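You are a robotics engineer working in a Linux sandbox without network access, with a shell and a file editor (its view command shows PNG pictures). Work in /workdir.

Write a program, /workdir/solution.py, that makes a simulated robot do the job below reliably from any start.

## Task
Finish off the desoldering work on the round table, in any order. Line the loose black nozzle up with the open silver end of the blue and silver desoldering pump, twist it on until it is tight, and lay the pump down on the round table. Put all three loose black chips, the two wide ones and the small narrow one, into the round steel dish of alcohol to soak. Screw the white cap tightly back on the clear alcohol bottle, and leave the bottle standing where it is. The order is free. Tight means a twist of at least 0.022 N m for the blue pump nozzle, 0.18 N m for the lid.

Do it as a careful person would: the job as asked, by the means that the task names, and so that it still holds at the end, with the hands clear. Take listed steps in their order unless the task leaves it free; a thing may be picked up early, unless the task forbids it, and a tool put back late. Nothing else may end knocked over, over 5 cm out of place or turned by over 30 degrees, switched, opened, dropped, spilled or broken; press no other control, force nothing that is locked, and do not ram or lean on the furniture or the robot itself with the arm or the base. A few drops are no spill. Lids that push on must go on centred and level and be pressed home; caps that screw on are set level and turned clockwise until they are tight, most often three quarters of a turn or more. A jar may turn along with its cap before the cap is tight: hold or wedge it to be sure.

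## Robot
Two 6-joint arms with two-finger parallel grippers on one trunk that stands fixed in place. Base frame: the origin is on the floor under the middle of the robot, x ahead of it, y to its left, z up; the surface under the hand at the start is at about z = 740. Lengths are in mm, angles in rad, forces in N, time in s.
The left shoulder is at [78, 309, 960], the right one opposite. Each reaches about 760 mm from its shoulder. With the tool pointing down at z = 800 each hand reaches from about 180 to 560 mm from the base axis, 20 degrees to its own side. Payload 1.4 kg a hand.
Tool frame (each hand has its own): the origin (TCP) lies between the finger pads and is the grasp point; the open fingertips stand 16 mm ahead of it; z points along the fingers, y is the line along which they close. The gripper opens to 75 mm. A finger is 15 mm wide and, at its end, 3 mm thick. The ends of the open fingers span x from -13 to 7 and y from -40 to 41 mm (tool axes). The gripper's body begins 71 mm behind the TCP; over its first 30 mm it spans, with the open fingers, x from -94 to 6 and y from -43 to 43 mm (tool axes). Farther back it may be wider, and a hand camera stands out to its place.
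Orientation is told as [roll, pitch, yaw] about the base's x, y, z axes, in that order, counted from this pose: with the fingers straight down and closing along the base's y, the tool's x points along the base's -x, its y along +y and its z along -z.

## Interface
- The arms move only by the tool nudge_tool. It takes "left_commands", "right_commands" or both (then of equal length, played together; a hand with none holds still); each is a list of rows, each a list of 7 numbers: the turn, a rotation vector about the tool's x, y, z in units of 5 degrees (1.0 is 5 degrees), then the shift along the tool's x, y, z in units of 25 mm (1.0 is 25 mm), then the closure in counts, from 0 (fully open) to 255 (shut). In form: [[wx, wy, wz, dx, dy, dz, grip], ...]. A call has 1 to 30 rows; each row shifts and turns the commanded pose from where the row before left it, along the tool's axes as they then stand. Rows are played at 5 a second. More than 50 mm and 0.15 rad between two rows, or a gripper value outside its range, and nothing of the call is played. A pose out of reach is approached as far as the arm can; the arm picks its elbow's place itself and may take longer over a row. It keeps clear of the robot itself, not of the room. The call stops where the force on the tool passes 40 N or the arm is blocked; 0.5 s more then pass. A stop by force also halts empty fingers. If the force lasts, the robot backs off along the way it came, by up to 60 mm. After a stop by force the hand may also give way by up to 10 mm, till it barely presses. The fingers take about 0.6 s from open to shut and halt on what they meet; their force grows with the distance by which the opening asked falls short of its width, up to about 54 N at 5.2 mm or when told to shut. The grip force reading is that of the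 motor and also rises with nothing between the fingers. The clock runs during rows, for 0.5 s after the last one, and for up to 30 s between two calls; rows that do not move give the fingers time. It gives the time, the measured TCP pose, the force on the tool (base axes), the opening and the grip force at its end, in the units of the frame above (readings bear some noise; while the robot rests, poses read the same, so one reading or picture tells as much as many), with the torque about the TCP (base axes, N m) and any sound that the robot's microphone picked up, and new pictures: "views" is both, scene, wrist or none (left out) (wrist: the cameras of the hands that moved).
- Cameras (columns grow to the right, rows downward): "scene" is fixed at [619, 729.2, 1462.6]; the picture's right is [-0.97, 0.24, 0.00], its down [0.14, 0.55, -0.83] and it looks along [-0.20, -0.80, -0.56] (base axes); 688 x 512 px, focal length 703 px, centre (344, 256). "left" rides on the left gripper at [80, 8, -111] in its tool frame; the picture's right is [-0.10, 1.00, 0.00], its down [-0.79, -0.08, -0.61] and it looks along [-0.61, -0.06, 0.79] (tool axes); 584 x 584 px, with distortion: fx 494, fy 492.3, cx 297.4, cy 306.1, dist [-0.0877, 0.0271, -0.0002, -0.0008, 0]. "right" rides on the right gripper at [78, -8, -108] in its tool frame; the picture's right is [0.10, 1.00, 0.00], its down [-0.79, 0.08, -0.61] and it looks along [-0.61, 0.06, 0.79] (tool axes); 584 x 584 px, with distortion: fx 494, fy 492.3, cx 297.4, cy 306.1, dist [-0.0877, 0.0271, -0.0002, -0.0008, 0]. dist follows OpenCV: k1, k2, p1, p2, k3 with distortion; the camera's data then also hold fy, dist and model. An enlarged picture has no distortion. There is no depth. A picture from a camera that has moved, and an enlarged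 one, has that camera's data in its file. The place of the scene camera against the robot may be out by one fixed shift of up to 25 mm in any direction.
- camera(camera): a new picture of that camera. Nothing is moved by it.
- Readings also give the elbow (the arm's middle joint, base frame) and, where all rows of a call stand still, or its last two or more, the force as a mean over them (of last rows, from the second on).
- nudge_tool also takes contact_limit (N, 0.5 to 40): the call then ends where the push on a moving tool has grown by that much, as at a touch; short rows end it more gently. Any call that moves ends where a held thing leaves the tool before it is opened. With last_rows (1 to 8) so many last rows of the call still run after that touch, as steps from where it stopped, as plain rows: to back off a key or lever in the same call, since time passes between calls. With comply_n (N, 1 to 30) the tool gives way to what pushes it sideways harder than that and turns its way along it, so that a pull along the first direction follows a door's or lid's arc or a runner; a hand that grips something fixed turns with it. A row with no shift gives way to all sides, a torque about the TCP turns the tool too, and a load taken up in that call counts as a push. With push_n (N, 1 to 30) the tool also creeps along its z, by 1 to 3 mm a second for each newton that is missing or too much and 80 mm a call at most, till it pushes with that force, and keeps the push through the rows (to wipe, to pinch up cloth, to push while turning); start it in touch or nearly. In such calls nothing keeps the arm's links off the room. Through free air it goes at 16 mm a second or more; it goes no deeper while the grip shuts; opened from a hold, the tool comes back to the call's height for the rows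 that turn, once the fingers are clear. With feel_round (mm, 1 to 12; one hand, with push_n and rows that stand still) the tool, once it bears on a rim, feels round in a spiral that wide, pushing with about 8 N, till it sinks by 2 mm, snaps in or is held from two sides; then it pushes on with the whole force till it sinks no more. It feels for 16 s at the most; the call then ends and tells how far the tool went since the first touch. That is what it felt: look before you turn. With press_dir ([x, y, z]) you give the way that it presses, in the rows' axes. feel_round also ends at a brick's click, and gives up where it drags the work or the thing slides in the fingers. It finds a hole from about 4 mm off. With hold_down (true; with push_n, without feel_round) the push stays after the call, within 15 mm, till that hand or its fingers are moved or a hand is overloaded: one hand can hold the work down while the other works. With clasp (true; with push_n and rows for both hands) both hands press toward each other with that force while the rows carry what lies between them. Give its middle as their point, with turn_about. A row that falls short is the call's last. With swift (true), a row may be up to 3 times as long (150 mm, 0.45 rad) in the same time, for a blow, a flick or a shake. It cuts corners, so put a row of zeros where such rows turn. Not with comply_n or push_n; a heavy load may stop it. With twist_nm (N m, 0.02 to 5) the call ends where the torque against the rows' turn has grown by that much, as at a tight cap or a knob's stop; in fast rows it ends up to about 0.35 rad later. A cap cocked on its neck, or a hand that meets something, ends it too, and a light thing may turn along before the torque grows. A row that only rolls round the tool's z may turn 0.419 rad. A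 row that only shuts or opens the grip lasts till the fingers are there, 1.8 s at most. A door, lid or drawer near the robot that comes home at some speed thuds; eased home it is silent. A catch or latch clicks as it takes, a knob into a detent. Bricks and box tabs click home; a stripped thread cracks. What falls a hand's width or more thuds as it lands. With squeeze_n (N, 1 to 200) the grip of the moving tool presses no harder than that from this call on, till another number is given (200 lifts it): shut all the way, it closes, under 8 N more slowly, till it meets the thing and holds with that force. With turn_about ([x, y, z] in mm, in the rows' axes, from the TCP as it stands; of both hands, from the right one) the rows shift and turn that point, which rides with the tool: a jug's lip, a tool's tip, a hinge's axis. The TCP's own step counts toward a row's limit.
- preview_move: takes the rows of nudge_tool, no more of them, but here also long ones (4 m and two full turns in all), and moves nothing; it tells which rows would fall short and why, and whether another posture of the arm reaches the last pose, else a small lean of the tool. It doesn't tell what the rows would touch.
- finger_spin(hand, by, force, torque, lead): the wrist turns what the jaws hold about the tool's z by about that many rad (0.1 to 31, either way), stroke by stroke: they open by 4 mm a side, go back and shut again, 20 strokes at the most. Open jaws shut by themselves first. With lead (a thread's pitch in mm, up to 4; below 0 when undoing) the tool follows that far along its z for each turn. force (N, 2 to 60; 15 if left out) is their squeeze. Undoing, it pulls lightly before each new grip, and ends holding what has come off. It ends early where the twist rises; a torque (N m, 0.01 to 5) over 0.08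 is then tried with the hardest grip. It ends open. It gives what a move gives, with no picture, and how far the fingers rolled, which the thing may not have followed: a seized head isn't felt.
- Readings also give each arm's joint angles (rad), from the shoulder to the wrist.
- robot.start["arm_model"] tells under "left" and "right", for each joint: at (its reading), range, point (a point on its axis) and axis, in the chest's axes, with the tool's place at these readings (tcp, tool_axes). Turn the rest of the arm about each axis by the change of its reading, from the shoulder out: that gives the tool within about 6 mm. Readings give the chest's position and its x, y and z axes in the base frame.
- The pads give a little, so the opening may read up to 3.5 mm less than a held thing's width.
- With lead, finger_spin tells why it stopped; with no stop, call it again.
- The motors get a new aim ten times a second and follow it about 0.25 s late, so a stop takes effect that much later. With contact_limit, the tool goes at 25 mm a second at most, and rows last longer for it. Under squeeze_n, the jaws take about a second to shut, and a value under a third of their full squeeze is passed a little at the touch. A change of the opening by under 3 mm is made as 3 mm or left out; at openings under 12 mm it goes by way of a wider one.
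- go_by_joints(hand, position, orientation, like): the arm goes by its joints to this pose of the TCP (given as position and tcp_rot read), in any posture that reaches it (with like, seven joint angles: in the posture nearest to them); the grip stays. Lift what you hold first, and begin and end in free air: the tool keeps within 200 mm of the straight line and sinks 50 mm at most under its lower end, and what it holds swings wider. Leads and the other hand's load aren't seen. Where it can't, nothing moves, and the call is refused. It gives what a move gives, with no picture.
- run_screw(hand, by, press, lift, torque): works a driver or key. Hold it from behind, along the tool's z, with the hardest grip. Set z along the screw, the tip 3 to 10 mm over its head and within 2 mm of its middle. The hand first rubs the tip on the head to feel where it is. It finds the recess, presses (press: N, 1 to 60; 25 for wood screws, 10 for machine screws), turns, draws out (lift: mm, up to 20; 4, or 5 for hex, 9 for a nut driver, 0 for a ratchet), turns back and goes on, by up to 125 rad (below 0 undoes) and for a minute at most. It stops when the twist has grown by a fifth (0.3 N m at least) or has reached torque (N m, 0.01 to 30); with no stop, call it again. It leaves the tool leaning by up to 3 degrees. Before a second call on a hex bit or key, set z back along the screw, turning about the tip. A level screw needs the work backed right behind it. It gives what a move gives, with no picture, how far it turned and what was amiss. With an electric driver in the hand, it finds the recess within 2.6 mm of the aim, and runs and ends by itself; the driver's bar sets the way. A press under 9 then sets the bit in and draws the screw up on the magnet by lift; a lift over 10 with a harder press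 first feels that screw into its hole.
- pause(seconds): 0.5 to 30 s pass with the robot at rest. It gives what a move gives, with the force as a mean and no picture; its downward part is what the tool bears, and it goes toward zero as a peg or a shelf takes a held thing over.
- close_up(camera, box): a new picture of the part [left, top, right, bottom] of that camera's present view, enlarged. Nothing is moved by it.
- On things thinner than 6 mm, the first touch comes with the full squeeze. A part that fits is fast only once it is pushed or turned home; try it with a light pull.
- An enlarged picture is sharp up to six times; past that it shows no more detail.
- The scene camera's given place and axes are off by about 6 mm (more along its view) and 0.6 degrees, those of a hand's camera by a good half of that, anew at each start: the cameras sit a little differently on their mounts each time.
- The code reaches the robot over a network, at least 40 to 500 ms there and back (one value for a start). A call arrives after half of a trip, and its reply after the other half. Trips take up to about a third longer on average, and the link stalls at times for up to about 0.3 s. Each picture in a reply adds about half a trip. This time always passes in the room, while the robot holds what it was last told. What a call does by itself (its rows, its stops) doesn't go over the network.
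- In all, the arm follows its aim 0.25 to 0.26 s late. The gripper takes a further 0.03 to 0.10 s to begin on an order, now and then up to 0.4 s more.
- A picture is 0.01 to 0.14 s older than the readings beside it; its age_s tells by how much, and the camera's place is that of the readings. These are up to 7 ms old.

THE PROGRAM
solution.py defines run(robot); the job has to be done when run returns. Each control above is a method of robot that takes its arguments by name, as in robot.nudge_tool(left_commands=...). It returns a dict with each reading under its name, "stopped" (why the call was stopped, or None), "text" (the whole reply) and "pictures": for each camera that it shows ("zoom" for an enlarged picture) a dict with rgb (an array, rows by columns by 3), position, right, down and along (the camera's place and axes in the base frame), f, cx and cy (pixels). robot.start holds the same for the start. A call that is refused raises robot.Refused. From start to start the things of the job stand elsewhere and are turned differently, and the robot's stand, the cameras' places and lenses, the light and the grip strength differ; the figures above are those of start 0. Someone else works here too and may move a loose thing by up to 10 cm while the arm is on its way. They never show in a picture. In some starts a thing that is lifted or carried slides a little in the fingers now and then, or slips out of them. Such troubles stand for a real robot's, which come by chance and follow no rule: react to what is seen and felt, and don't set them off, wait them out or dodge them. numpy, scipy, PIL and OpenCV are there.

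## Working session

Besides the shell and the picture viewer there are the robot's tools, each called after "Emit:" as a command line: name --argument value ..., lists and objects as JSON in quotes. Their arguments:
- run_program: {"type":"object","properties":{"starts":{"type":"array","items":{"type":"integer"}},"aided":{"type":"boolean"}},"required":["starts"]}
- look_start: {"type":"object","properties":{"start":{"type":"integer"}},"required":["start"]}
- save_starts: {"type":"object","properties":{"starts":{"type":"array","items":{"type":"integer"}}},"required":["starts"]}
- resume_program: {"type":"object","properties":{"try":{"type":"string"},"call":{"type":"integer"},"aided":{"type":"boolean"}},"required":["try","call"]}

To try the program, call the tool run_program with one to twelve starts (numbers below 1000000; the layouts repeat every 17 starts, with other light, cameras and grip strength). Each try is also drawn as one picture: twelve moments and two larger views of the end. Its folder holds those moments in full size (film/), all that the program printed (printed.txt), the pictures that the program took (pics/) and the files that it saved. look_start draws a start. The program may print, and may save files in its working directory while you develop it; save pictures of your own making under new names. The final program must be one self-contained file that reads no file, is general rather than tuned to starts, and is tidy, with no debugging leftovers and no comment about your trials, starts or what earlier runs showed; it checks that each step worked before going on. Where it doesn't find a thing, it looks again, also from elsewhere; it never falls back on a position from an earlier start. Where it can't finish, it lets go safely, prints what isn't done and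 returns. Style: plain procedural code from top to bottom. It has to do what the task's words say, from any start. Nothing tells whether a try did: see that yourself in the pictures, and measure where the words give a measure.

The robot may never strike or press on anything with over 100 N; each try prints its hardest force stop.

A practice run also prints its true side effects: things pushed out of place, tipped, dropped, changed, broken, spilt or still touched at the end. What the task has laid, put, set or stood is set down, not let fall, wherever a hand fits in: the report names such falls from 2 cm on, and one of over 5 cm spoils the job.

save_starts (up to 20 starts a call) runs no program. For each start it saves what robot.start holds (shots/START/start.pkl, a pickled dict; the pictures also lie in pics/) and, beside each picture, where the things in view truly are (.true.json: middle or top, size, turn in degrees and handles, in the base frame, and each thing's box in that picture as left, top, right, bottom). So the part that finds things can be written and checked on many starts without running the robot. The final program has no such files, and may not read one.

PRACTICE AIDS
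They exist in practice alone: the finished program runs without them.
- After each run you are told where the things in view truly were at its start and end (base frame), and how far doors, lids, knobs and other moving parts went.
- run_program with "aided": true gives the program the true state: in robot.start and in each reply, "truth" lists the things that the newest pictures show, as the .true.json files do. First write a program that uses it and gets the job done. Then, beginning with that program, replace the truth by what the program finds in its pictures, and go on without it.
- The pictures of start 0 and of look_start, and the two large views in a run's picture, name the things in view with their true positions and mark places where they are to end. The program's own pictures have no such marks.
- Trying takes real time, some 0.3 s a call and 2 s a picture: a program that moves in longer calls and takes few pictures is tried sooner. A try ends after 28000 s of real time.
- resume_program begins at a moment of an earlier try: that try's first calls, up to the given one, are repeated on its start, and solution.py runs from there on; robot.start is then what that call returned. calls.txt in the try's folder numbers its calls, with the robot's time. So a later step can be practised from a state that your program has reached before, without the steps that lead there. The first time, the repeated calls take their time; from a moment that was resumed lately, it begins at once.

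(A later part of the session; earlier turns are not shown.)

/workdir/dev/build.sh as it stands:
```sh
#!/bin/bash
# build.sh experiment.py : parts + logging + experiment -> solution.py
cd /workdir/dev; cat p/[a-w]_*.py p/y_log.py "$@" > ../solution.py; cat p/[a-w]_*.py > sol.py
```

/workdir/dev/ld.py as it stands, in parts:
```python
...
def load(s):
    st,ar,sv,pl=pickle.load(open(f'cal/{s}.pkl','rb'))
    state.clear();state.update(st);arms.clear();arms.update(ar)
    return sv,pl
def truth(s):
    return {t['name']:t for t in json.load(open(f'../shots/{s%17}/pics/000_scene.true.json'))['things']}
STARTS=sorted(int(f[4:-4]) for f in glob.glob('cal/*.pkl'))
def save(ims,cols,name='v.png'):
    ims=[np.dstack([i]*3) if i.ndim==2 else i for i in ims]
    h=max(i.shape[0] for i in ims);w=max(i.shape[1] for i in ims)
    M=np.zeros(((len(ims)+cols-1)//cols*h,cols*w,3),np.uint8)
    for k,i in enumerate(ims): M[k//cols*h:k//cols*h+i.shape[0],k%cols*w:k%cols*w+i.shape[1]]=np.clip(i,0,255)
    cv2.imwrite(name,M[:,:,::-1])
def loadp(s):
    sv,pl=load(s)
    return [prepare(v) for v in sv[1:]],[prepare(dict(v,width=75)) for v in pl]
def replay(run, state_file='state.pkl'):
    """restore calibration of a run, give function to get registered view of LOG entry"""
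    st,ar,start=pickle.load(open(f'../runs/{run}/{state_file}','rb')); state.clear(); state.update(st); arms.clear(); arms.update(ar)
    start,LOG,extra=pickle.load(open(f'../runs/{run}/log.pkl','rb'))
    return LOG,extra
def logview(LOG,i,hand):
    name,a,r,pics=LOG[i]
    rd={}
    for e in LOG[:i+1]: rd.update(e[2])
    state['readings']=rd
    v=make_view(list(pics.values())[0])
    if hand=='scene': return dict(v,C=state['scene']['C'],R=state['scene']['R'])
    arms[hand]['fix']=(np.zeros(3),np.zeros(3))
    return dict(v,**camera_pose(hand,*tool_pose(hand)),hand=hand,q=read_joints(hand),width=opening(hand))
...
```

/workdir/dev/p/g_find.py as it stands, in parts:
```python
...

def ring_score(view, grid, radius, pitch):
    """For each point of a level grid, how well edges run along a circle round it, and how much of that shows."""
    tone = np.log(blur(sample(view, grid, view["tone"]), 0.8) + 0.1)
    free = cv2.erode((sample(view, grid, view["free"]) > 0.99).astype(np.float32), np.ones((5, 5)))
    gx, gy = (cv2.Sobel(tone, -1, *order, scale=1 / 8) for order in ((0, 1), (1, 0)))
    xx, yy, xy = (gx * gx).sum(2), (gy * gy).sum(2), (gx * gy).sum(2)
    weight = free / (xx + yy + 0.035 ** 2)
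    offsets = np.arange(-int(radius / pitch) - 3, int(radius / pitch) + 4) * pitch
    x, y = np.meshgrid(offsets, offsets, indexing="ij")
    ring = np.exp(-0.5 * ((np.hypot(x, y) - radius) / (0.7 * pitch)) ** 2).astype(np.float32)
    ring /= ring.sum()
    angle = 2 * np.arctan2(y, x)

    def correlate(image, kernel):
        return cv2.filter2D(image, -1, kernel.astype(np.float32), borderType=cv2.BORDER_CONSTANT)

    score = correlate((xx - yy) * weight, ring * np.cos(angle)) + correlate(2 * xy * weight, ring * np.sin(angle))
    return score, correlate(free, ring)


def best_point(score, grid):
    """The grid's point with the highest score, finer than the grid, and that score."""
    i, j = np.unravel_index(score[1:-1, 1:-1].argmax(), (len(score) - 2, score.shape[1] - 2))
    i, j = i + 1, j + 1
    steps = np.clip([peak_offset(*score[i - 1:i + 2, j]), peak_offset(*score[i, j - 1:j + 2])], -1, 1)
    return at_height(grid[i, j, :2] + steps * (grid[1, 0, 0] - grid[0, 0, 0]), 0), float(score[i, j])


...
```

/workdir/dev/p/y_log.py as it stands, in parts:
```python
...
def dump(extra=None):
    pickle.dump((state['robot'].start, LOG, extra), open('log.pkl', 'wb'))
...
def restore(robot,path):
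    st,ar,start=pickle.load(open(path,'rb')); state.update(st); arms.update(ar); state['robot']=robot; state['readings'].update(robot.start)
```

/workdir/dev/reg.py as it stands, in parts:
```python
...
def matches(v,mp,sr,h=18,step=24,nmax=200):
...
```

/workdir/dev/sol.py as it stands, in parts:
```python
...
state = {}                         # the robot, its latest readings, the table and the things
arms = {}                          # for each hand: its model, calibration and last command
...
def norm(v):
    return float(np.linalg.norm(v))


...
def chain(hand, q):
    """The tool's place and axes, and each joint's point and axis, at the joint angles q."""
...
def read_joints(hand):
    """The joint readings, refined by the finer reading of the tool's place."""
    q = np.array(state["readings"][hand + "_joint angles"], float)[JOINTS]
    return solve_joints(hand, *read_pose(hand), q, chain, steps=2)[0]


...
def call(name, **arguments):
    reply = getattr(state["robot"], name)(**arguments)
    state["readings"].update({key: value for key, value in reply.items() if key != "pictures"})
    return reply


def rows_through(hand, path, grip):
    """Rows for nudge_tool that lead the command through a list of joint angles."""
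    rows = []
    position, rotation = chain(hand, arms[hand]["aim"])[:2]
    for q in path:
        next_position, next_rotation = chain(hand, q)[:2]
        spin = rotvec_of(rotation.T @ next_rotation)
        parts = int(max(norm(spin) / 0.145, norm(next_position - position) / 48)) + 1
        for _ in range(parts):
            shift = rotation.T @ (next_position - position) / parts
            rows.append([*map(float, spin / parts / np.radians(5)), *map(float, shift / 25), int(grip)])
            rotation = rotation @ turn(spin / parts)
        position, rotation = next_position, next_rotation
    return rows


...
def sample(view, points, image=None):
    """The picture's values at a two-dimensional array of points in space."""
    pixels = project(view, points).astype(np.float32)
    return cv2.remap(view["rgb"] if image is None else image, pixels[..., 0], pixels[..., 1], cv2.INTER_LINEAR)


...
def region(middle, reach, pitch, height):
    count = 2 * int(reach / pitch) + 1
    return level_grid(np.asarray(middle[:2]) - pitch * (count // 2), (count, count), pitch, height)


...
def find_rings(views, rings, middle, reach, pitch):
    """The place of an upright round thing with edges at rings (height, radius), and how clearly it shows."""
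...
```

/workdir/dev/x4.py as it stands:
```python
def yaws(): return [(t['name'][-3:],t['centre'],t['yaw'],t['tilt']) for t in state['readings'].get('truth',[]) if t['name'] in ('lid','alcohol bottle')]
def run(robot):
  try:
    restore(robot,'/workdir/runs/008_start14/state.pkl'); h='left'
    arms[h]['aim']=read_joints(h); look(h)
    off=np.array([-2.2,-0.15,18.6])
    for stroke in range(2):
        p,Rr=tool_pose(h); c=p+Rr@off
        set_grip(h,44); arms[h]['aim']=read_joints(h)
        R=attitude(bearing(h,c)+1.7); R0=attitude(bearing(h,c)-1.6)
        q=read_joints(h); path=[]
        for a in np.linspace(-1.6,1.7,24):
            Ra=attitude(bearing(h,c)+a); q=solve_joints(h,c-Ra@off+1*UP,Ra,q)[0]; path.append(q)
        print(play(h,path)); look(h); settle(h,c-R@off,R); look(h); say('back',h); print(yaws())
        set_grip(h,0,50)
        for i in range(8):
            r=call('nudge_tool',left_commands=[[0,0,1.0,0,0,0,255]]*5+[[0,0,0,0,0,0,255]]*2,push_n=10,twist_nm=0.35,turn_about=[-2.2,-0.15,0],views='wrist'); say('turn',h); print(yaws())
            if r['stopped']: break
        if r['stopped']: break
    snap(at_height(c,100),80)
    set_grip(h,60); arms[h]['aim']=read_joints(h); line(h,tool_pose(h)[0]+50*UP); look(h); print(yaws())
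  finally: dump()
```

View /workdir/runs/010_start14/film.png

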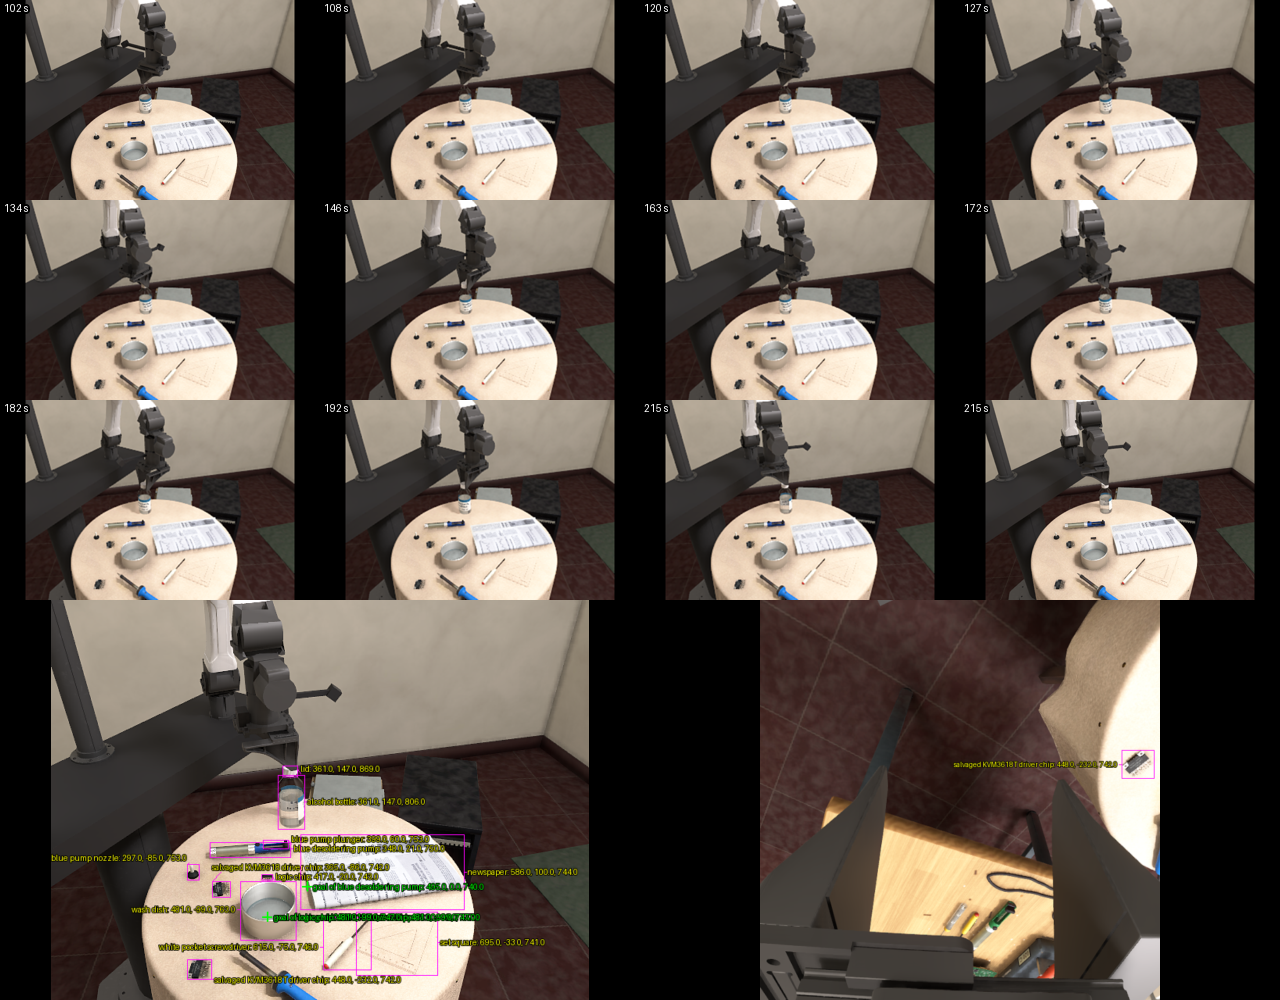

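```bash
cd /workdir/dev; cat > t15.py <<'EOF'
from ld import *
replay('008_start14')
for run in sys.argv[1:]:
    start,LOG,_=pickle.load(open(f'../runs/{run}/log.pkl','rb'))
    for i,(n,a,r,p) in enumerate(LOG):
        if n not in('nudge_tool','pause'): continue
        state['readings'].update(r); h='left'
        pos,R,pts,ax=chain(h,read_joints(h))
        F=np.array(r[h+'_force']);M=np.array(r[h+'_moment'])
        tau=[(ax[j]@(M+np.cross((pos-pts[j])/1000,F))) for j in range(6)]
        y={t['name']:t.get('yaw') for t in r.get('truth',[])}
        rel=(y['lid']-y['alcohol bottle'])%360 if 'lid' in y and 'alcohol bottle' in y else None
        print(i,a.get('push_n',''),np.array(tau),F,M[2],rel,r['stopped'] or '')
EOF
python3 t15.py 009_start14 010_start14 | tail -52
```

```text
5  [ 0.2   0.13  1.05  0.9  -0.08 -0.02] [-3.5  1.1  0.4] 0.03 288.0 
6  [ 0.25  0.57  1.44  0.93 -0.07 -0.03] [-3.9  1.2 -1. ] 0.02 288.0 
7  [-0.05 -0.65 -1.96 -1.29 -0.04  0.04] [ 5.3 -2.5  1.1] -0.06 287.0 
8  [ 0.17 -0.74 -2.54 -1.84 -0.14  0.13] [ 6.6 -4.   0.7] -0.04 287.0 
9  [ 0.2   0.06 -0.16 -0.21 -0.09  0.01] [ 0.4 -0.8 -0.4] -0.03 287.0 
10  [ 0.25  0.7   1.89  1.22 -0.07 -0.11] [-5.1  2.  -1.3] -0.03 287.0 
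12  [-0.25  0.29  0.86  0.59  0.17 -0.09] [-1.9  1.9 -0.4] -0.01 287.0 stopped in row 4 (left hand): the force on the tool changed by as much as was asked; the commanded pose now lies on the row's line, as far along as the tool got
14  [ 0.18  0.03  0.74  0.7  -0.06 -0.  ] [-2.6  0.7  0.6] 0.03 287.0 
17 6 [-0.28 -2.41 -2.38 -0.38  0.04  0.08] [ 3.1 -0.9  7.3] 0.05 288.0 
20 6 [-0.42 -2.38 -1.52  0.36  0.21  0.02] [0.5 0.9 7.8] 0.07 265.0 
22 6 [ 0.54 -3.3  -3.09 -0.38 -0.14  0.11] [ 2.3 -3.4 10.1] 0.11 240.0 
24 6 [ 0.24 -3.   -2.27  0.1   0.04  0.12] [ 0.3 -1.4  9.6] 0.14 215.0 
26 6 [ 0.51 -3.35 -3.24 -0.45  0.01 -0.04] [ 1.9 -3.  10.6] 0.09 190.0 
28 6 [ 0.69 -3.15 -3.36 -0.69 -0.09 -0.06] [ 1.9 -3.7  9.9] 0.12 165.0 
1  [ 0.12 -0.49  0.19  0.55 -0.12  0.15] [-2.1  0.5  2.4] 0.07 165.0 
2  [-0.28 -0.18 -2.25 -1.81  0.    0.28] [ 7.3 -2.8 -1.3] -0.06 165.0 
4  [-0.23 -0.44 -1.68 -1.18  0.05  0.17] [ 4.7 -1.6  0.2] -0.05 165.0 
5  [-0.22  0.12 -0.6  -0.63  0.14  0.07] [ 2.5 -0.5 -1.1] -0.04 165.0 
6  [-0.26 -0.38 -1.25 -0.86  0.09  0.16] [ 3.4 -1.   0.3] 0.01 165.0 
7  [-0.31  0.54  1.22  0.69  0.3  -0.18] [-2.3  2.4 -1.1] -0.04 165.0 
8  [-0.04  0.18  0.92  0.66  0.07 -0.19] [-2.5  1.7  0. ] -0.06 165.0 
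9  [ 0.42  1.3   3.11  1.9   0.03 -0.24] [-7.5  2.3 -2.1] 0.11 165.0 
10  [-0.21 -0.41 -0.88 -0.5   0.07  0.08] [ 2.1 -0.4  0.8] -0.01 165.0 
12  [ 0.01  0.26 -0.   -0.19 -0.01  0.04] [ 0.6 -0.4 -1.1] 0.01 165.0 
13 10 [-0.26 -2.63 -0.58  1.44 -0.01 -0.16] [-3.8  2.8 10.3] 0.04 148.0 
14 10 [ 0.08 -2.99 -1.27  1.05 -0.11 -0.03] [-2.4  0.9 10.7] 0.04 124.0 
15 10 [-0.12 -3.39 -1.24  1.4  -0.05  0.02] [-2.9  1.7 12.2] 0.08 99.0 
16 10 [ 0.19 -4.05 -2.37  0.83 -0.06  0.03] [-0.9 -0.2 13.6] 0.02 75.0 
17 10 [ 0.13 -4.55 -3.7  -0.04  0.03  0.01] [ 2.3 -1.9 14.3] 0.07 50.0 
18 10 [ 0.4  -3.88 -2.87  0.16  0.01  0.13] [ 0.  -1.8 12.4] 0.14 40.0 
19 10 [ 0.09 -3.96 -3.24 -0.05  0.13  0.09] [ 1.  -1.4 12.9] 0.17 38.0 
20 10 [ 0.55 -3.71 -2.75  0.25 -0.09  0.14] [-1.4 -1.6 12.9] 0.16 39.0 
21  [-0.03 -0.27 -0.29 -0.02 -0.02  0.05] [ 0.3 -0.3  1. ] 0.07 39.0 
22  [-0.44 -0.45 -2.29 -1.65  0.16  0.21] [ 7.  -2.  -0.3] -0.1 39.0 
24  [ 0.23  0.31  0.28  0.06 -0.06  0.  ] [-0.4 -0.6 -0.9] 0.01 39.0 
25  [-0.16 -0.04 -1.67 -1.39  0.11  0.23] [ 5.6 -2.4 -1.2] -0.03 39.0 
26  [ 0.12  0.33  0.89  0.55  0.04 -0.11] [-2.2  0.8 -0.5] 0.0 39.0 
27  [ 0.09  0.94  2.4   1.47  0.2  -0.37] [-5.5  3.  -1.5] -0.09 39.0 
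28  [-0.02  0.07  0.34  0.27  0.1  -0.06] [-0.9  0.6  0.1] -0.01 39.0 
29  [ 0.1   0.24  0.84  0.53  0.09 -0.11] [-2.3  0.9 -0.3] 0.0 39.0 
30  [-0.06  0.76  1.61  0.9   0.22 -0.17] [-3.3  2.  -1.5] 0.0 39.0 
32  [-0.1   0.45  0.55  0.18  0.16 -0.02] [-0.6  0.6 -1.3] 0.02 39.0 
33 10 [-0.08 -2.57 -0.49  1.5  -0.07 -0.09] [-4.2  2.2 10.3] 0.11 38.0 
34 10 [-0.4  -3.45 -1.52  1.07 -0.02  0.02] [-2.3  2.1 12. ] 0.14 39.0 
35 10 [-0.21 -3.33 -0.74  1.73  0.01  0.03] [-4.5  2.7 12.2] 0.13 39.0 
36 10 [-0.49 -3.6  -1.88  0.94  0.2   0.08] [-0.8  1.6 12.3] 0.14 38.0 
37 10 [ 0.34 -3.93 -3.01  0.21 -0.13  0.12] [ 1.  -2.1 12.8] 0.13 38.0 
38 10 [ 0.29 -4.19 -3.4  -0.14  0.01  0.06] [ 1.2 -2.  13. ] 0.12 38.0 
39 10 [ 0.53 -3.97 -3.23 -0.01 -0.07  0.11] [ 0.1 -2.4 13.1] 0.17 37.0 
40 10 [ 0.41 -3.4  -2.82 -0.03 -0.01  0.06] [-0.1 -1.7 11.6] 0.12 37.0 
42  [ 0.11 -0.73 -0.75 -0.14  0.01  0.03] [ 0.4 -0.8  2.3] 0.07 37.0 
43  [-0.18  1.05  1.74  0.77 -0.21  0.23] [-2.9  1.9 -3. ] 0.07 37.0 
```

```bash
cd /workdir/dev; sed -n 128,142p ../runs/010_start14/calls.txt; cat > x4.py <<'EOF'
def run(robot):
  try:
    restore(robot,'/workdir/runs/008_start14/state.pkl'); h='left'
    arms[h]['aim']=read_joints(h)
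    for push in (5,5,15,15,22,22,30,30,30,30,5):
        r=call('nudge_tool',left_commands=[[0,0,0,0,0,0,255]]*4+[[0,0,0.6,0,0,0,255]]*5+[[0,0,0,0,0,0,255]]*2,push_n=push,turn_about=[-2.2,-0.15,0],views='wrist')
        y={t['name']:t for t in r['truth']}
        print(push,r['left_force'],r['left_moment'],y['lid']['yaw'],(y['lid']['yaw']-y['alcohol bottle']['yaw'])%360,y['lid']['centre'],y['lid']['tilt'],r['stopped'])
  finally: dump()
EOF
./build.sh x4.py
```

```text
128 187.9 s nudge_tool
129 188.9 s nudge_tool
130 189.9 s nudge_tool
131 190.2 s camera
132 192.0 s nudge_tool
133 194.3 s nudge_tool
134 196.7 s nudge_tool
135 199.0 s nudge_tool
136 201.4 s nudge_tool
137 203.8 s nudge_tool
138 206.2 s nudge_tool
139 208.6 s nudge_tool
140 211.0 s nudge_tool
141 211.5 s close_up
142 212.9 s nudge_tool
```

Emit:
resume_program --try "010_start14" --call 133 --aided true

```text
start 14: the program ran to its end; ended at 230 s after 11 calls; force stops 0; side effects: alcohol bottle/cap is still touched; picture: runs/011_start14/film.png
truly, at the start (base frame, mm): alcohol bottle middle [359.0, 146.0, 806.0], turned 79.0 degrees; salvaged KVM3618T driver chip middle [448.0, -232.0, 742.0], turned 119.0 degrees; wash dish middle [481.0, -99.0, 763.0], turned -45.0 degrees; salvaged KVM3618 driver chip middle [365.0, -86.0, 742.0], turned 135.0 degrees; logic chip middle [417.0, -20.0, 743.0], turned -144.0 degrees; blue desoldering pump middle [348.0, 21.0, 750.0], turned -52.0 degrees; round table top [495.0, 0.0, 740.0], turned -45.0 degrees; lid middle [255.0, 71.0, 748.0], turned -45.0 degrees; blue pump release button middle [360.0, 30.0, 761.0], slid to -0.0 (shut 0.0, open 2.0); blue pump plunger middle [399.0, 60.0, 753.0], slid to -0.0 (shut 0.0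, open 26.0); blue pump nozzle middle [297.0, -85.0, 753.0], turned -45.0 degrees; newspaper middle [586.0, 100.0, 744.0], its own corners [[427.0, 76.0, 740.0], [454.0, 46.0, 740.0], [652.0, 227.0, 740.0], [626.0, 256.0, 740.0]], 57% lying open; blue soldering iron middle [588.0, -197.0, 755.0], turned -97.0 degrees; white pocket screwdriver middle [615.0, -75.0, 746.0], turned 174.0 degrees
truly, at the end (base frame, mm): alcohol bottle middle [368.0, 148.0, 807.0], turned -173.0 degrees; salvaged KVM3618T driver chip middle [448.0, -232.0, 742.0], turned 119.0 degrees; wash dish middle [481.0, -99.0, 763.0], turned -45.0 degrees; salvaged KVM3618 driver chip middle [365.0, -86.0, 742.0], turned 135.0 degrees; logic chip middle [417.0, -20.0, 743.0], turned -144.0 degrees; blue desoldering pump middle [348.0, 21.0, 750.0], turned -52.0 degrees; round table top [495.0, 0.0, 740.0], turned -45.0 degrees; lid middle [368.0, 148.0, 869.0], turned -147.0 degrees; blue pump plunger middle [399.0, 60.0, 753.0], slid to -0.0 (shut 0.0, open 26.0); blue pump release button middle [360.0, 30.0, 761.0], slid to -0.0 (shut 0.0, open 2.0); newspaper middle [586.0, 100.0, 744.0], its own corners [[427.0, 76.0, 740.0], [454.0, 46.0, 740.0], [652.0, 227.0, 740.0], [626.0, 256.0, 740.0]], 57% lying open; blue pump nozzle middle [297.0, -85.0, 753.0], turned -45.0 degrees; white pocket screwdriver middle [615.0, -75.0, 746.0], turned 174.0 degrees; set square middle [695.0, -33.0, 741.0], turned -45.0 degrees; blue soldering iron middle [588.0, -197.0, 755.0], turned -97.0 degrees
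truly, parts that move: blue pump release button slides from 0 (shut) to 2 (open) mm: -0 at the start, -0 to -0 on the way, -0 at the end; blue pump plunger slides from 0 (shut) to 26 (open) mm: -0 at the start, -0 to -0 on the way, -0 at the end
5 [-3.7, 3.9, 8.3] [0.14, 0.02, 0.09] 3.0 38.0 [355.0, 146.0, 869.0] 1 None
5 [-3.3, 3.4, 6.9] [0.07, 0.05, 0.08] -12.0 38.0 [356.0, 148.0, 869.0] 0 None
15 [-0.8, 1.7, 15.7] [0.29, 0.13, 0.13] -26.0 37.0 [356.0, 148.0, 869.0] 0 None
15 [-2.7, 1.8, 17.4] [0.17, 0.13, 0.13] -41.0 35.0 [354.0, 148.0, 869.0] 0 None
22 [-1.9, 0.2, 23.2] [0.05, 0.22, 0.18] -56.0 32.0 [354.0, 149.0, 869.0] 0 None
22 [-0.1, -0.3, 23.9] [0.01, 0.38, 0.19] -71.0 32.0 [356.0, 150.0, 869.0] 0 None
30 [-0.9, -0.6, 30.3] [-0.07, 0.64, 0.34] -85.0 28.0 [357.0, 149.0, 868.0] 1 None
30 [-2.6, -2.1, 31.3] [-0.05, 0.76, 0.3] -100.0 26.0 [358.0, 148.0, 868.0] 1 None
30 [-5.5, -0.1, 30.2] [-0.1, 0.83, 0.27] -115.0 26.0 [359.0, 148.0, 868.0] 1 None
30 [-5.1, -1.2, 31.9] [-0.2, 0.95, 0.25] -130.0 27.0 [363.0, 148.0, 868.0] 1 None
5 [1.1, -1.6, 10.1] [-0.14, 0.35, 0.08] -147.0 26.0 [368.0, 148.0, 869.0] 1 None
```

```bash
cd /workdir
cd dev; cat > t16.py <<'EOF'
from ld import *
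def fused(views,grid):
    st=[]
    for v in views:
        t=sample(v,grid,v['tone']); t[sample(v,grid,v['free'])<.99]=np.nan; st.append(t)
    st=np.sort(np.array(st),0); n=np.isfinite(st[...,0]).sum(0)
    m=np.take_along_axis(st,np.maximum((n-1)//2,0)[None,...,None].repeat(3,-1),0)[0]
    return np.nan_to_num(m),n
ims=[]
for s in STARTS[:6]:
    sv,pl=loadp(s); t=time.time()
    g=region(state['table'],300,1.0,4); m,n=fused(sv+pl,g); print(time.time()-t)
    ims.append(m[::-1,::-1]*200)
save(ims,3)
EOF
python3 t16.py
```

```text
0.4945673942565918
0.3716273307800293
0.34746289253234863
0.3398773670196533
0.3713412284851074
0.381101131439209
```

View /workdir/dev/v.png

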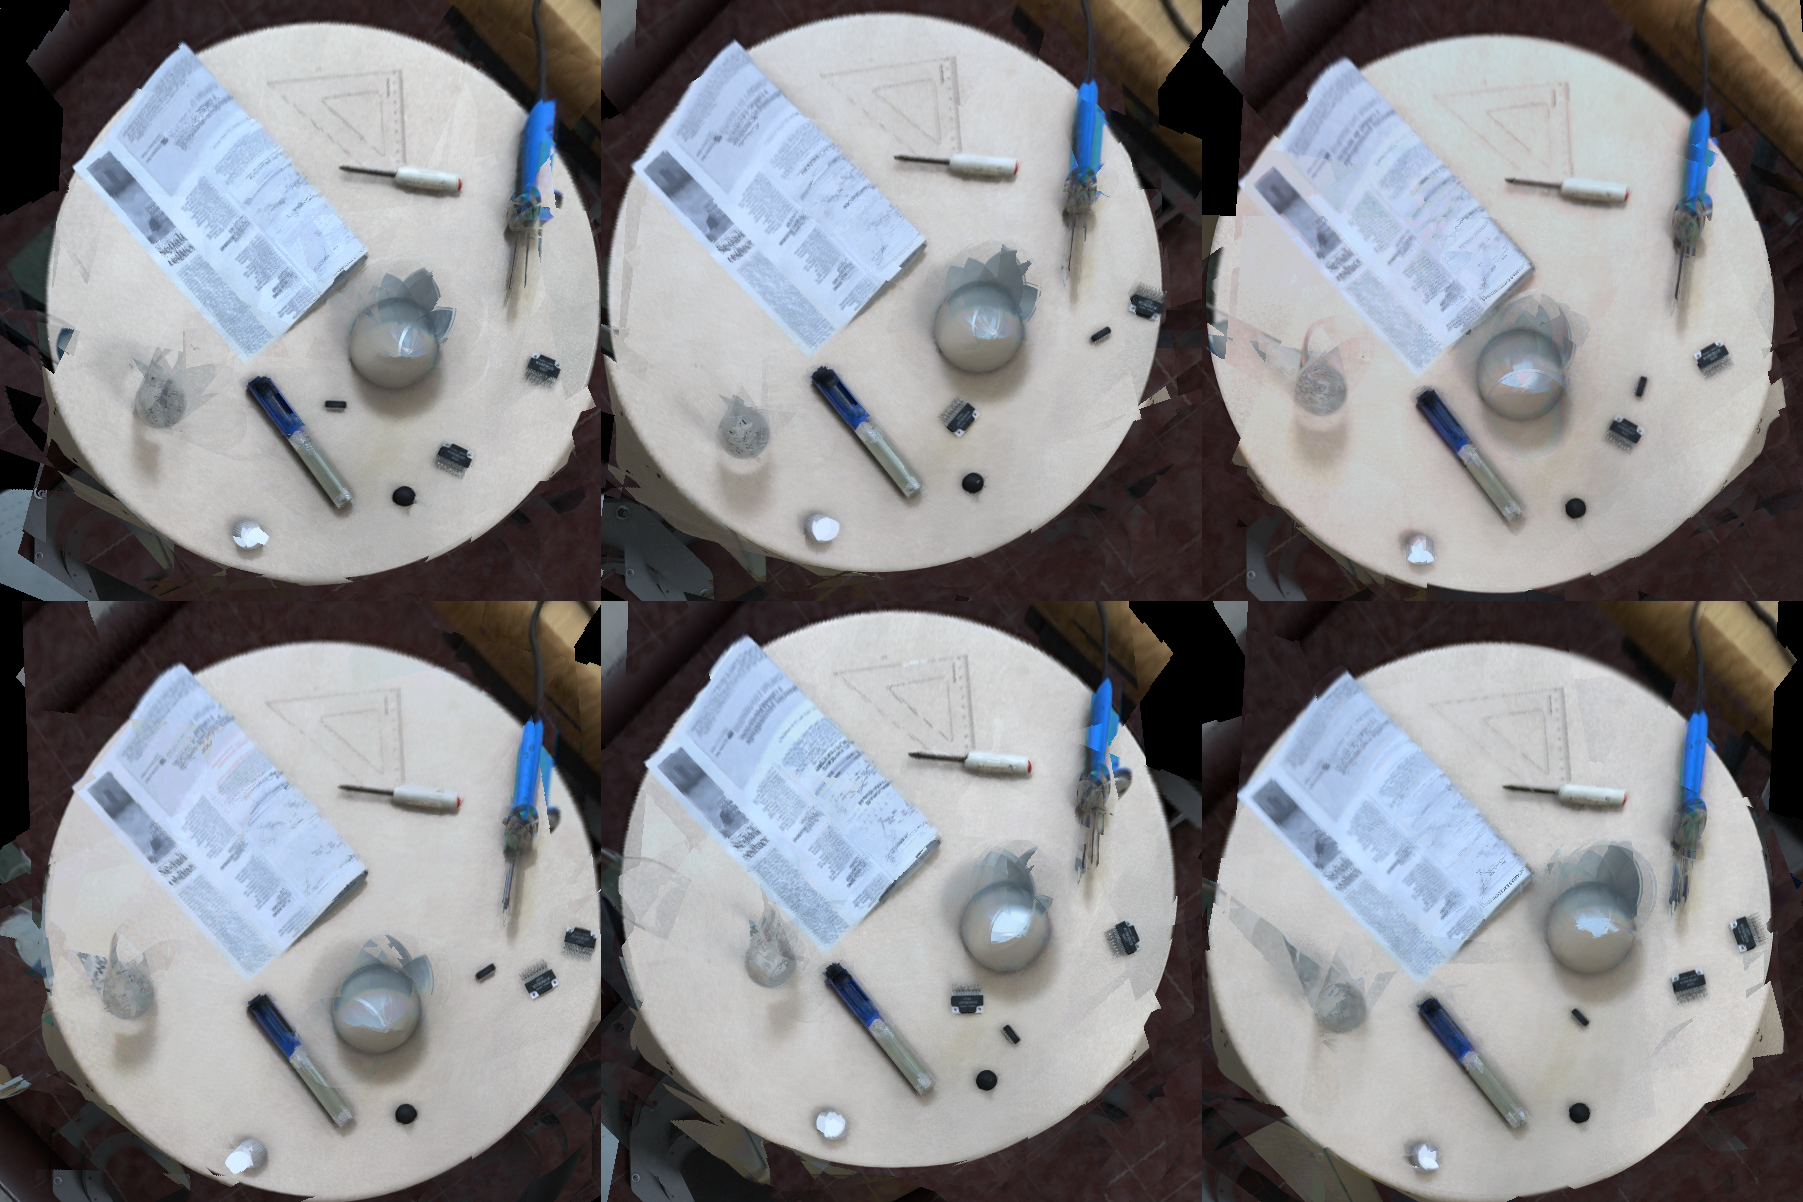

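```bash
cd /workdir/dev; cat > t17.py <<'EOF'
from ld import *
exec(open('t16.py').read().split('ims=[]')[0].split('\n',1)[1])
def obj_grid(c,yaw,lx,ly,p,h):
    x,y=np.meshgrid(np.arange(-lx,lx+p/2,p),np.arange(ly,-ly-p/2,-p))
    return np.stack([c[0]+x*np.cos(yaw)-y*np.sin(yaw),c[1]+x*np.sin(yaw)+y*np.cos(yaw),740+h+0*x],-1)
ims=[];pumps=[]
for s in STARTS[:5]:
    sv,pl=loadp(s);T=truth(s);V=sv+pl
    d,_=find_rings(V,[(16,13.5)],np.array(T['lid']['centre']),25,1.0); off=d[:2]-T['lid']['centre'][:2]
    for n,h in (('salvaged KVM3618T driver chip',4.5),('salvaged KVM3618 driver chip',4.5),('logic chip',6),('blue pump nozzle',10)):
        c=np.array(T[n]['centre'][:2])+off
        g=region(c,25,1,h);m,_=fused(V,g);w=np.clip(.45-m.mean(2),0,1); w[np.linalg.norm(g[...,:2]-c,axis=2)>20]=0; c=(g[...,:2]*w[...,None]).sum((0,1))/w.sum()
        m,_=fused(V,obj_grid(c,np.radians(T[n]['yaw']),25,25,1/6,h)); ims.append(m*200)
    if len(pumps)<3:
        c=np.array(T['blue desoldering pump']['centre'][:2])+off
        m,_=fused(V,obj_grid(c,np.radians(T['blue desoldering pump']['yaw']+90),100,20,1/6,14)); pumps.append(m*200)
save(ims[:12],4,'m0.png');save(pumps,1,'m1.png')
a=cv2.imread('m0.png');b=cv2.imread('m1.png');cv2.imwrite('v.png',np.vstack([a[:602,:1201],b]))
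EOF
python3 t17.py
```

```text
(no output)
```

View /workdir/dev/v.png

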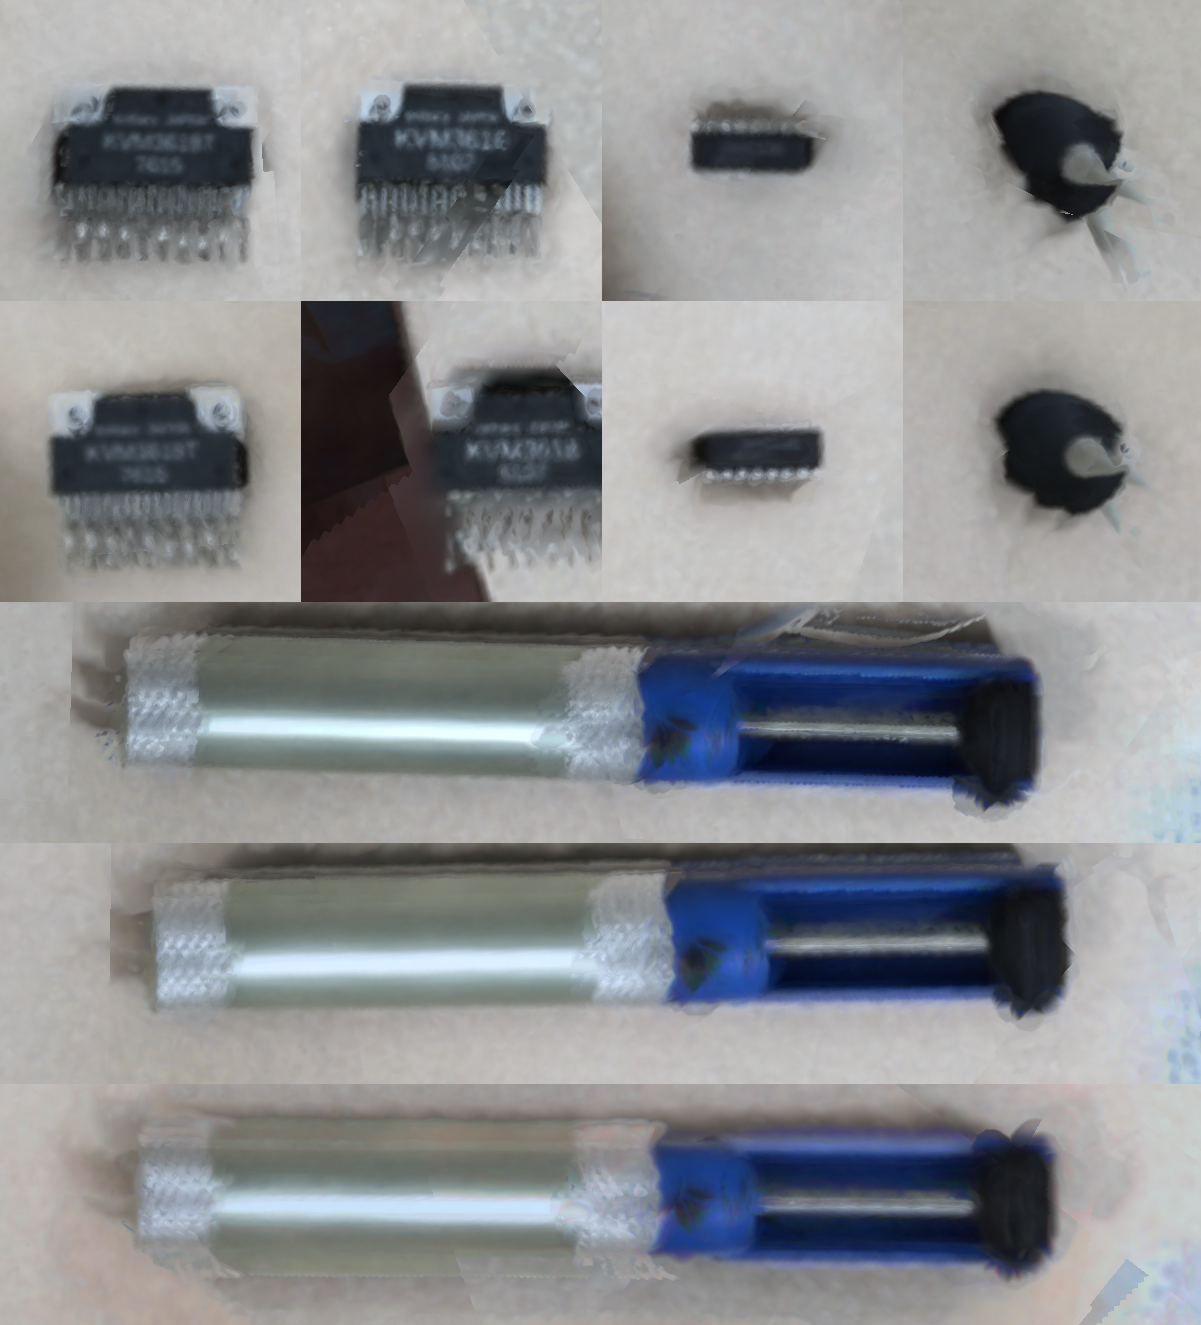

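```bash
cd /workdir/dev; cat >> p/g_find.py <<'EOF'
def top_view(views, grid):
    """The middle value of what the views show on a level grid; not a number where none shows it."""
    layers = np.array([np.where(sample(view, grid, view["free"])[..., None] > 0.99, sample(view, grid, view["tone"]), np.nan)
                       for view in views])
    middle = np.maximum(np.isfinite(layers).sum(0) - 1, 0) // 2
    return np.take_along_axis(np.sort(layers, 0), middle[None], 0)[0]


def disc(radius):
    return cv2.getStructuringElement(cv2.MORPH_ELLIPSE, (2 * int(radius) + 1,) * 2)


def features(tone, pitch):
    """How black, how deep blue and how unlike the cloth a top view is, and where it shows the table."""
    known = np.isfinite(tone[..., 0])
    red, green, blue = np.nan_to_num(tone).transpose(2, 0, 1)
    grey = (red + green + blue) / 3
    floor = cv2.morphologyEx((grey < 0.45).astype(np.uint8), cv2.MORPH_OPEN, disc(15 / pitch))
    deep_blue = np.clip(4 * (blue - 1.4 * green) / (blue + 0.1), 0, 1)
    return dict(black=np.clip((0.62 - grey) / 0.27, 0, 1) * (1 - deep_blue), blue=deep_blue,
                other=np.clip(np.maximum((0.85 - grey) / 0.2, 12 * (green - red) - 0.3), 0, 1),
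                known=(known & (cv2.dilate(floor, disc(1.5 / pitch + 1)) == 0)).astype(np.float32))


def box(x0, x1, y0, y1):
    return lambda x, y: np.maximum(np.maximum(x0 - x, x - x1), np.maximum(y0 - y, y - y1))


def around(outside, near, far):
    return lambda x, y: np.maximum(near - outside(x, y), outside(x, y) - far)


def wide_body(x, y):
    return np.minimum(box(-15.5, 15.5, -5, 5)(x, y), box(-8.5, 8.5, 0, 11)(x, y))


def nozzle_body(x, y):
    return np.hypot(x, y) - 9.5


# Things as they look from above: the height of that view, their reach, and (feature, weight, part),
# where a part is a function that gives the distance outside it.
LOOKS = {
    "wide chip": (3.0, 22, [("black", 1.0, wide_body), ("black", -1.0, around(wide_body, 0.5, 5))]),
    "narrow chip": (4.0, 16, [("black", 1.0, box(-9.5, 9.5, -3.2, 3.2)),
                              ("black", -0.6, around(box(-9.5, 9.5, -3.2, 3.2), 0.5, 5)),
                              ("black", -0.4, lambda x, y: box(11, 15, -3, 3)(np.abs(x), y))]),
    "nozzle": (6.0, 17, [("black", 1.0, nozzle_body), ("black", -1.0, around(nozzle_body, 1, 6))]),
    "pump": (10.0, 86, [("blue", 0.5, box(9, 62, -10, 10)), ("blue", -0.5, around(box(9, 76, -10, 10), 0.5, 7)),
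                        ("black", 0.2, box(64, 76, -8, 8)), ("other", 0.3, box(-76, 8, -10, 10)),
                        ("other", -0.2, around(box(-76, 76, -10, 10), 1, 7))]),
}


def find_flat(views, kind, middle, reach, pitch, yaws, taken=()):
    """The place and turn of a low thing near middle, and how well it matches.

    taken lists (place, radius) of patches in which it is not to be sought.
    """
    height, extent, parts = LOOKS[kind]
    grid = region(middle, reach + extent, pitch, height)
    seen = features(top_view(views, grid), pitch)
    offsets = np.arange(-int(extent / pitch), int(extent / pitch) + 1) * pitch
    x, y = np.meshgrid(offsets, offsets, indexing="ij")
    allowed = np.linalg.norm(grid[..., :2] - middle[:2], axis=2) <= reach
    for place, radius in taken:
        allowed &= np.linalg.norm(grid[..., :2] - place[:2], axis=2) > radius
    found = []
    for yaw in yaws:
        score, shown = 0, 1
        for feature, weight, part in parts:
            inside = np.clip(0.5 - part(x * np.cos(yaw) + y * np.sin(yaw), y * np.cos(yaw) - x * np.sin(yaw)) / pitch, 0, 1)
            share = correlate(seen["known"], inside / inside.sum())
            score = score + weight * correlate(seen[feature] * seen["known"], inside / inside.sum()) / (share + 0.01)
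            shown = shown + abs(weight) * (share - 1) / 2
        found.append((*best_point(score * np.clip(shown / 0.8, 0, 1) * allowed, grid), yaw))
    place, score, yaw = max(found, key=lambda entry: entry[1])
    return dict(kind=kind, place=place, yaw=yaw, score=score)


def refine_flat(views, thing, reach=5.0, span=0.2):
    yaws = thing["yaw"] + np.linspace(-span, span, 11 if thing["kind"] != "nozzle" else 1)
    return find_flat(views, thing["kind"], thing["place"], reach, 1.0 if thing["kind"] == "pump" else 0.5, yaws)


EOF
python3 - <<'EOF'
s=open('p/g_find.py').read()
old='''
    def correlate(image, kernel):
        return cv2.filter2D(image, -1, kernel.astype(np.float32), borderType=cv2.BORDER_CONSTANT)

'''
s=s.replace(old,'')
s=s.replace('def ring_score(','''def correlate(image, kernel):
    return cv2.filter2D(image, -1, kernel.astype(np.float32), borderType=cv2.BORDER_CONSTANT)


def ring_score(''')
open('p/g_find.py','w').write(s)
EOF
./build.sh x4.py; cat > t18.py <<'EOF'
from ld import *
full=lambda n:np.linspace(0,2*np.pi,n,endpoint=False)
for s in STARTS:
    sv,pl=loadp(s);T=truth(s);V=sv+pl;mid=state['table'];t0=time.time()
    d,_=find_rings(V,[(16,13.5)],np.array(T['lid']['centre']),25,1.0); off=d[:2]-T['lid']['centre'][:2]
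    def err(p,*names): return min(norm(p[:2]-off-T[n]['centre'][:2]) for n in T if any(k in n for k in names) and 'centre' in T[n])
    out=[];t0=time.time()
    for kind,names,yaws,cnt in (('pump',['desoldering pump'],full(60),1),('wide chip',['driver'],full(24),2),('narrow chip',['logic'],full(24)[:12],1),('nozzle',['nozzle'],[0],1)):
        taken=[];o=kind+':'
        for k in range(cnt+1):
            f=find_flat(V,kind,mid,300,2.5 if kind=='pump' else 1.5,yaws,taken); taken.append((f['place'],100 if kind=='pump' else 20)); g=refine_flat(V,f,span=.1 if kind=='pump' else .2)
            o+=f" {f['score']:.2f}/{g['score']:.2f}({err(g['place'],*names):.0f})"
        out.append(o)
    t1=time.time()
    for nm,rings,r in (('wash dish',[(46,41),(46,44)],50),('alcohol bottle',[(66,26.25),(75,26.25),(92.5,26)],30),('lid',[(15.5,13.7)],20)):
        p,sc=find_rings(V,rings,mid,290,1.5); out.append(f"{nm[:4]} {sc:.2f}({err(p,nm):.0f})")
    print(s,' | '.join(out),f'{t1-t0:.0f}s {time.time()-t1:.0f}s')
EOF
python3 t18.py
```

```text
0 pump: 0.65/0.69(3) 0.62/0.63(379) | wide chip: 0.71/0.75(3) 0.69/0.76(5) 0.65/0.66(65) | narrow chip: 0.81/0.89(4) 0.72/0.74(120) | nozzle: 0.88/0.90(3) 0.56/0.56(177) | wash 0.75(4) | alco 0.52(4) | lid 0.83(0) 7s 2s
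1 pump: 0.64/0.69(4) 0.64/0.64(382) | wide chip: 0.81/0.85(1) 0.64/0.65(69) 0.63/0.55(10) | narrow chip: 0.85/0.91(8) 0.73/0.73(200) | nozzle: 0.89/0.91(4) 0.61/0.64(200) | wash 0.71(6) | alco 0.51(4) | lid 0.85(0) 7s 2s
3 pump: 0.62/0.63(3) 0.61/0.63(381) | wide chip: 0.79/0.82(3) 0.79/0.81(2) 0.63/0.64(89) | narrow chip: 0.89/0.95(1) 0.74/0.74(136) | nozzle: 0.93/0.96(1) 0.55/0.56(183) | wash 0.66(1) | alco 0.50(1) | lid 0.81(0) 7s 2s
5 pump: 0.66/0.67(378) 0.62/0.64(3) | wide chip: 0.83/0.84(8) 0.77/0.82(3) 0.65/0.66(191) | narrow chip: 0.85/0.89(4) 0.78/0.59(449) | nozzle: 0.90/0.92(2) 0.60/0.61(244) | wash 0.72(3) | alco 0.51(3) | lid 0.80(0) 7s 2s
7 pump: 0.67/0.70(4) 0.61/0.61(380) | wide chip: 0.87/0.86(3) 0.71/0.78(7) 0.65/0.65(85) | narrow chip: 0.84/0.93(4) 0.73/0.74(50) | nozzle: 0.92/0.96(3) 0.62/0.61(80) | wash 0.70(5) | alco 0.48(4) | lid 0.86(0) 7s 2s
8 pump: 0.63/0.67(3) 0.63/0.64(383) | wide chip: 0.81/0.84(8) 0.78/0.83(8) 0.63/0.64(170) | narrow chip: 0.87/0.93(3) 0.73/0.75(95) | nozzle: 0.95/0.96(3) 0.56/0.57(176) | wash 0.69(4) | alco 0.49(2) | lid 0.84(0) 7s 2s
10 pump: 0.65/0.66(382) 0.63/0.67(6) | wide chip: 0.79/0.83(15) 0.76/0.82(8) 0.66/0.67(88) | narrow chip: 0.85/0.89(8) 0.74/0.75(67) | nozzle: 0.89/0.93(7) 0.58/0.58(159) | wash 0.74(11) | alco 0.52(5) | lid 0.87(0) 7s 2s
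11 pump: 0.64/0.66(387) 0.62/0.64(2) | wide chip: 0.75/0.81(4) 0.71/0.81(3) 0.64/0.64(54) | narrow chip: 0.89/0.92(2) 0.73/0.74(45) | nozzle: 0.87/0.89(1) 0.57/0.58(60) | wash 0.70(4) | alco 0.52(1) | lid 0.86(0) 7s 2s
13 pump: 0.67/0.67(382) 0.66/0.67(2) | wide chip: 0.82/0.86(4) 0.76/0.81(3) 0.64/0.65(154) | narrow chip: 0.83/0.90(2) 0.73/0.74(158) | nozzle: 0.91/0.93(1) 0.60/0.61(169) | wash 0.64(2) | alco 0.53(1) | lid 0.85(0) 7s 3s
15 pump: 0.64/0.66(390) 0.63/0.65(3) | wide chip: 0.72/0.80(0) 0.68/0.71(6) 0.65/0.66(115) | narrow chip: 0.87/0.91(3) 0.72/0.73(78) | nozzle: 0.88/0.89(2) 0.61/0.60(183) | wash 0.67(3) | alco 0.52(1) | lid 0.86(0) 8s 3s
```

```bash
cd /workdir/dev; cat > t19.py <<'EOF'
from ld import *
for s in STARTS:
    sv,pl=loadp(s);T=truth(s);V=sv+pl
    A=[];B=[]
    for nm,rings in (('wash dish',[(46,41),(46,44)]),('alcohol bottle',[(66,26.25),(75,26.25),(92.5,26)]),('lid',[(15.5,13.7)])):
        A.append(find_rings(V,rings,np.array(T[nm]['centre']),30,1.0)[0][:2]);B.append(T[nm]['centre'][:2])
    for nm,k in (('logic chip','narrow chip'),('blue pump nozzle','nozzle')):
        A.append(find_flat(V,k,np.array(T[nm]['centre']),25,.7,[np.radians(T[nm]['yaw'])])['place'][:2]);B.append(T[nm]['centre'][:2])
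    a=np.array(A)@[1,1j];b=np.array(B)@[1,1j];k=np.vdot(b-b.mean(),a-a.mean())/np.vdot(b-b.mean(),b-b.mean())
    f=lambda p:(lambda z:np.array([z.real,z.imag]))(a.mean()+k*(p[0]+1j*p[1]-b.mean()))
    col=[]
    for p,h in ((np.array(T['blue desoldering pump']['centre'][:2])+np.array([.79,.61])*20,14),(np.array(T['blue desoldering pump']['centre'][:2])+np.array([.79,.61])*45,14),(np.array(T['blue desoldering pump']['centre'][:2])-np.array([.79,.61])*35,14),(np.array(T['blue soldering iron']['centre'][:2])+[45,-5],20)):
        col.append(np.nanmedian(top_view(V,region(f(p),7,1,h)).reshape(-1,3),0))
    print(s,f'scale {abs(k):.4f} rot {np.degrees(np.angle(k)):.2f}',np.abs(a-a.mean()-k*(b-b.mean())),*col)
EOF
python3 t19.py
```

```text
0 scale 0.9955 rot -1.21 [0.56 0.26 0.43 0.75 0.58] [0.16 0.29 0.63] [0.16 0.23 0.41] [0.61 0.67 0.68] [0.22 0.64 1.21]Traceback (most recent call last):
  File "/workdir/dev/t19.py", line 12, in <module>
    for p,h in ((np.array(T['blue desoldering pump']['centre'][:2])+np.array([.79,.61])*20,14),(np.array(T['blue desoldering pump']['centre'][:2])+np.array([.79,.61])*45,14),(np.array(T['blue desoldering pump']['centre'][:2])-np.array([.79,.61])*35,14),(np.array(T['blue soldering iron']['centre'][:2])+[45,-5],20)):
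                                                                                                                                                                                                                                                                       ~^^^^^^^^^^^^^^^^^^^^^^^
KeyError: 'blue soldering iron'
```

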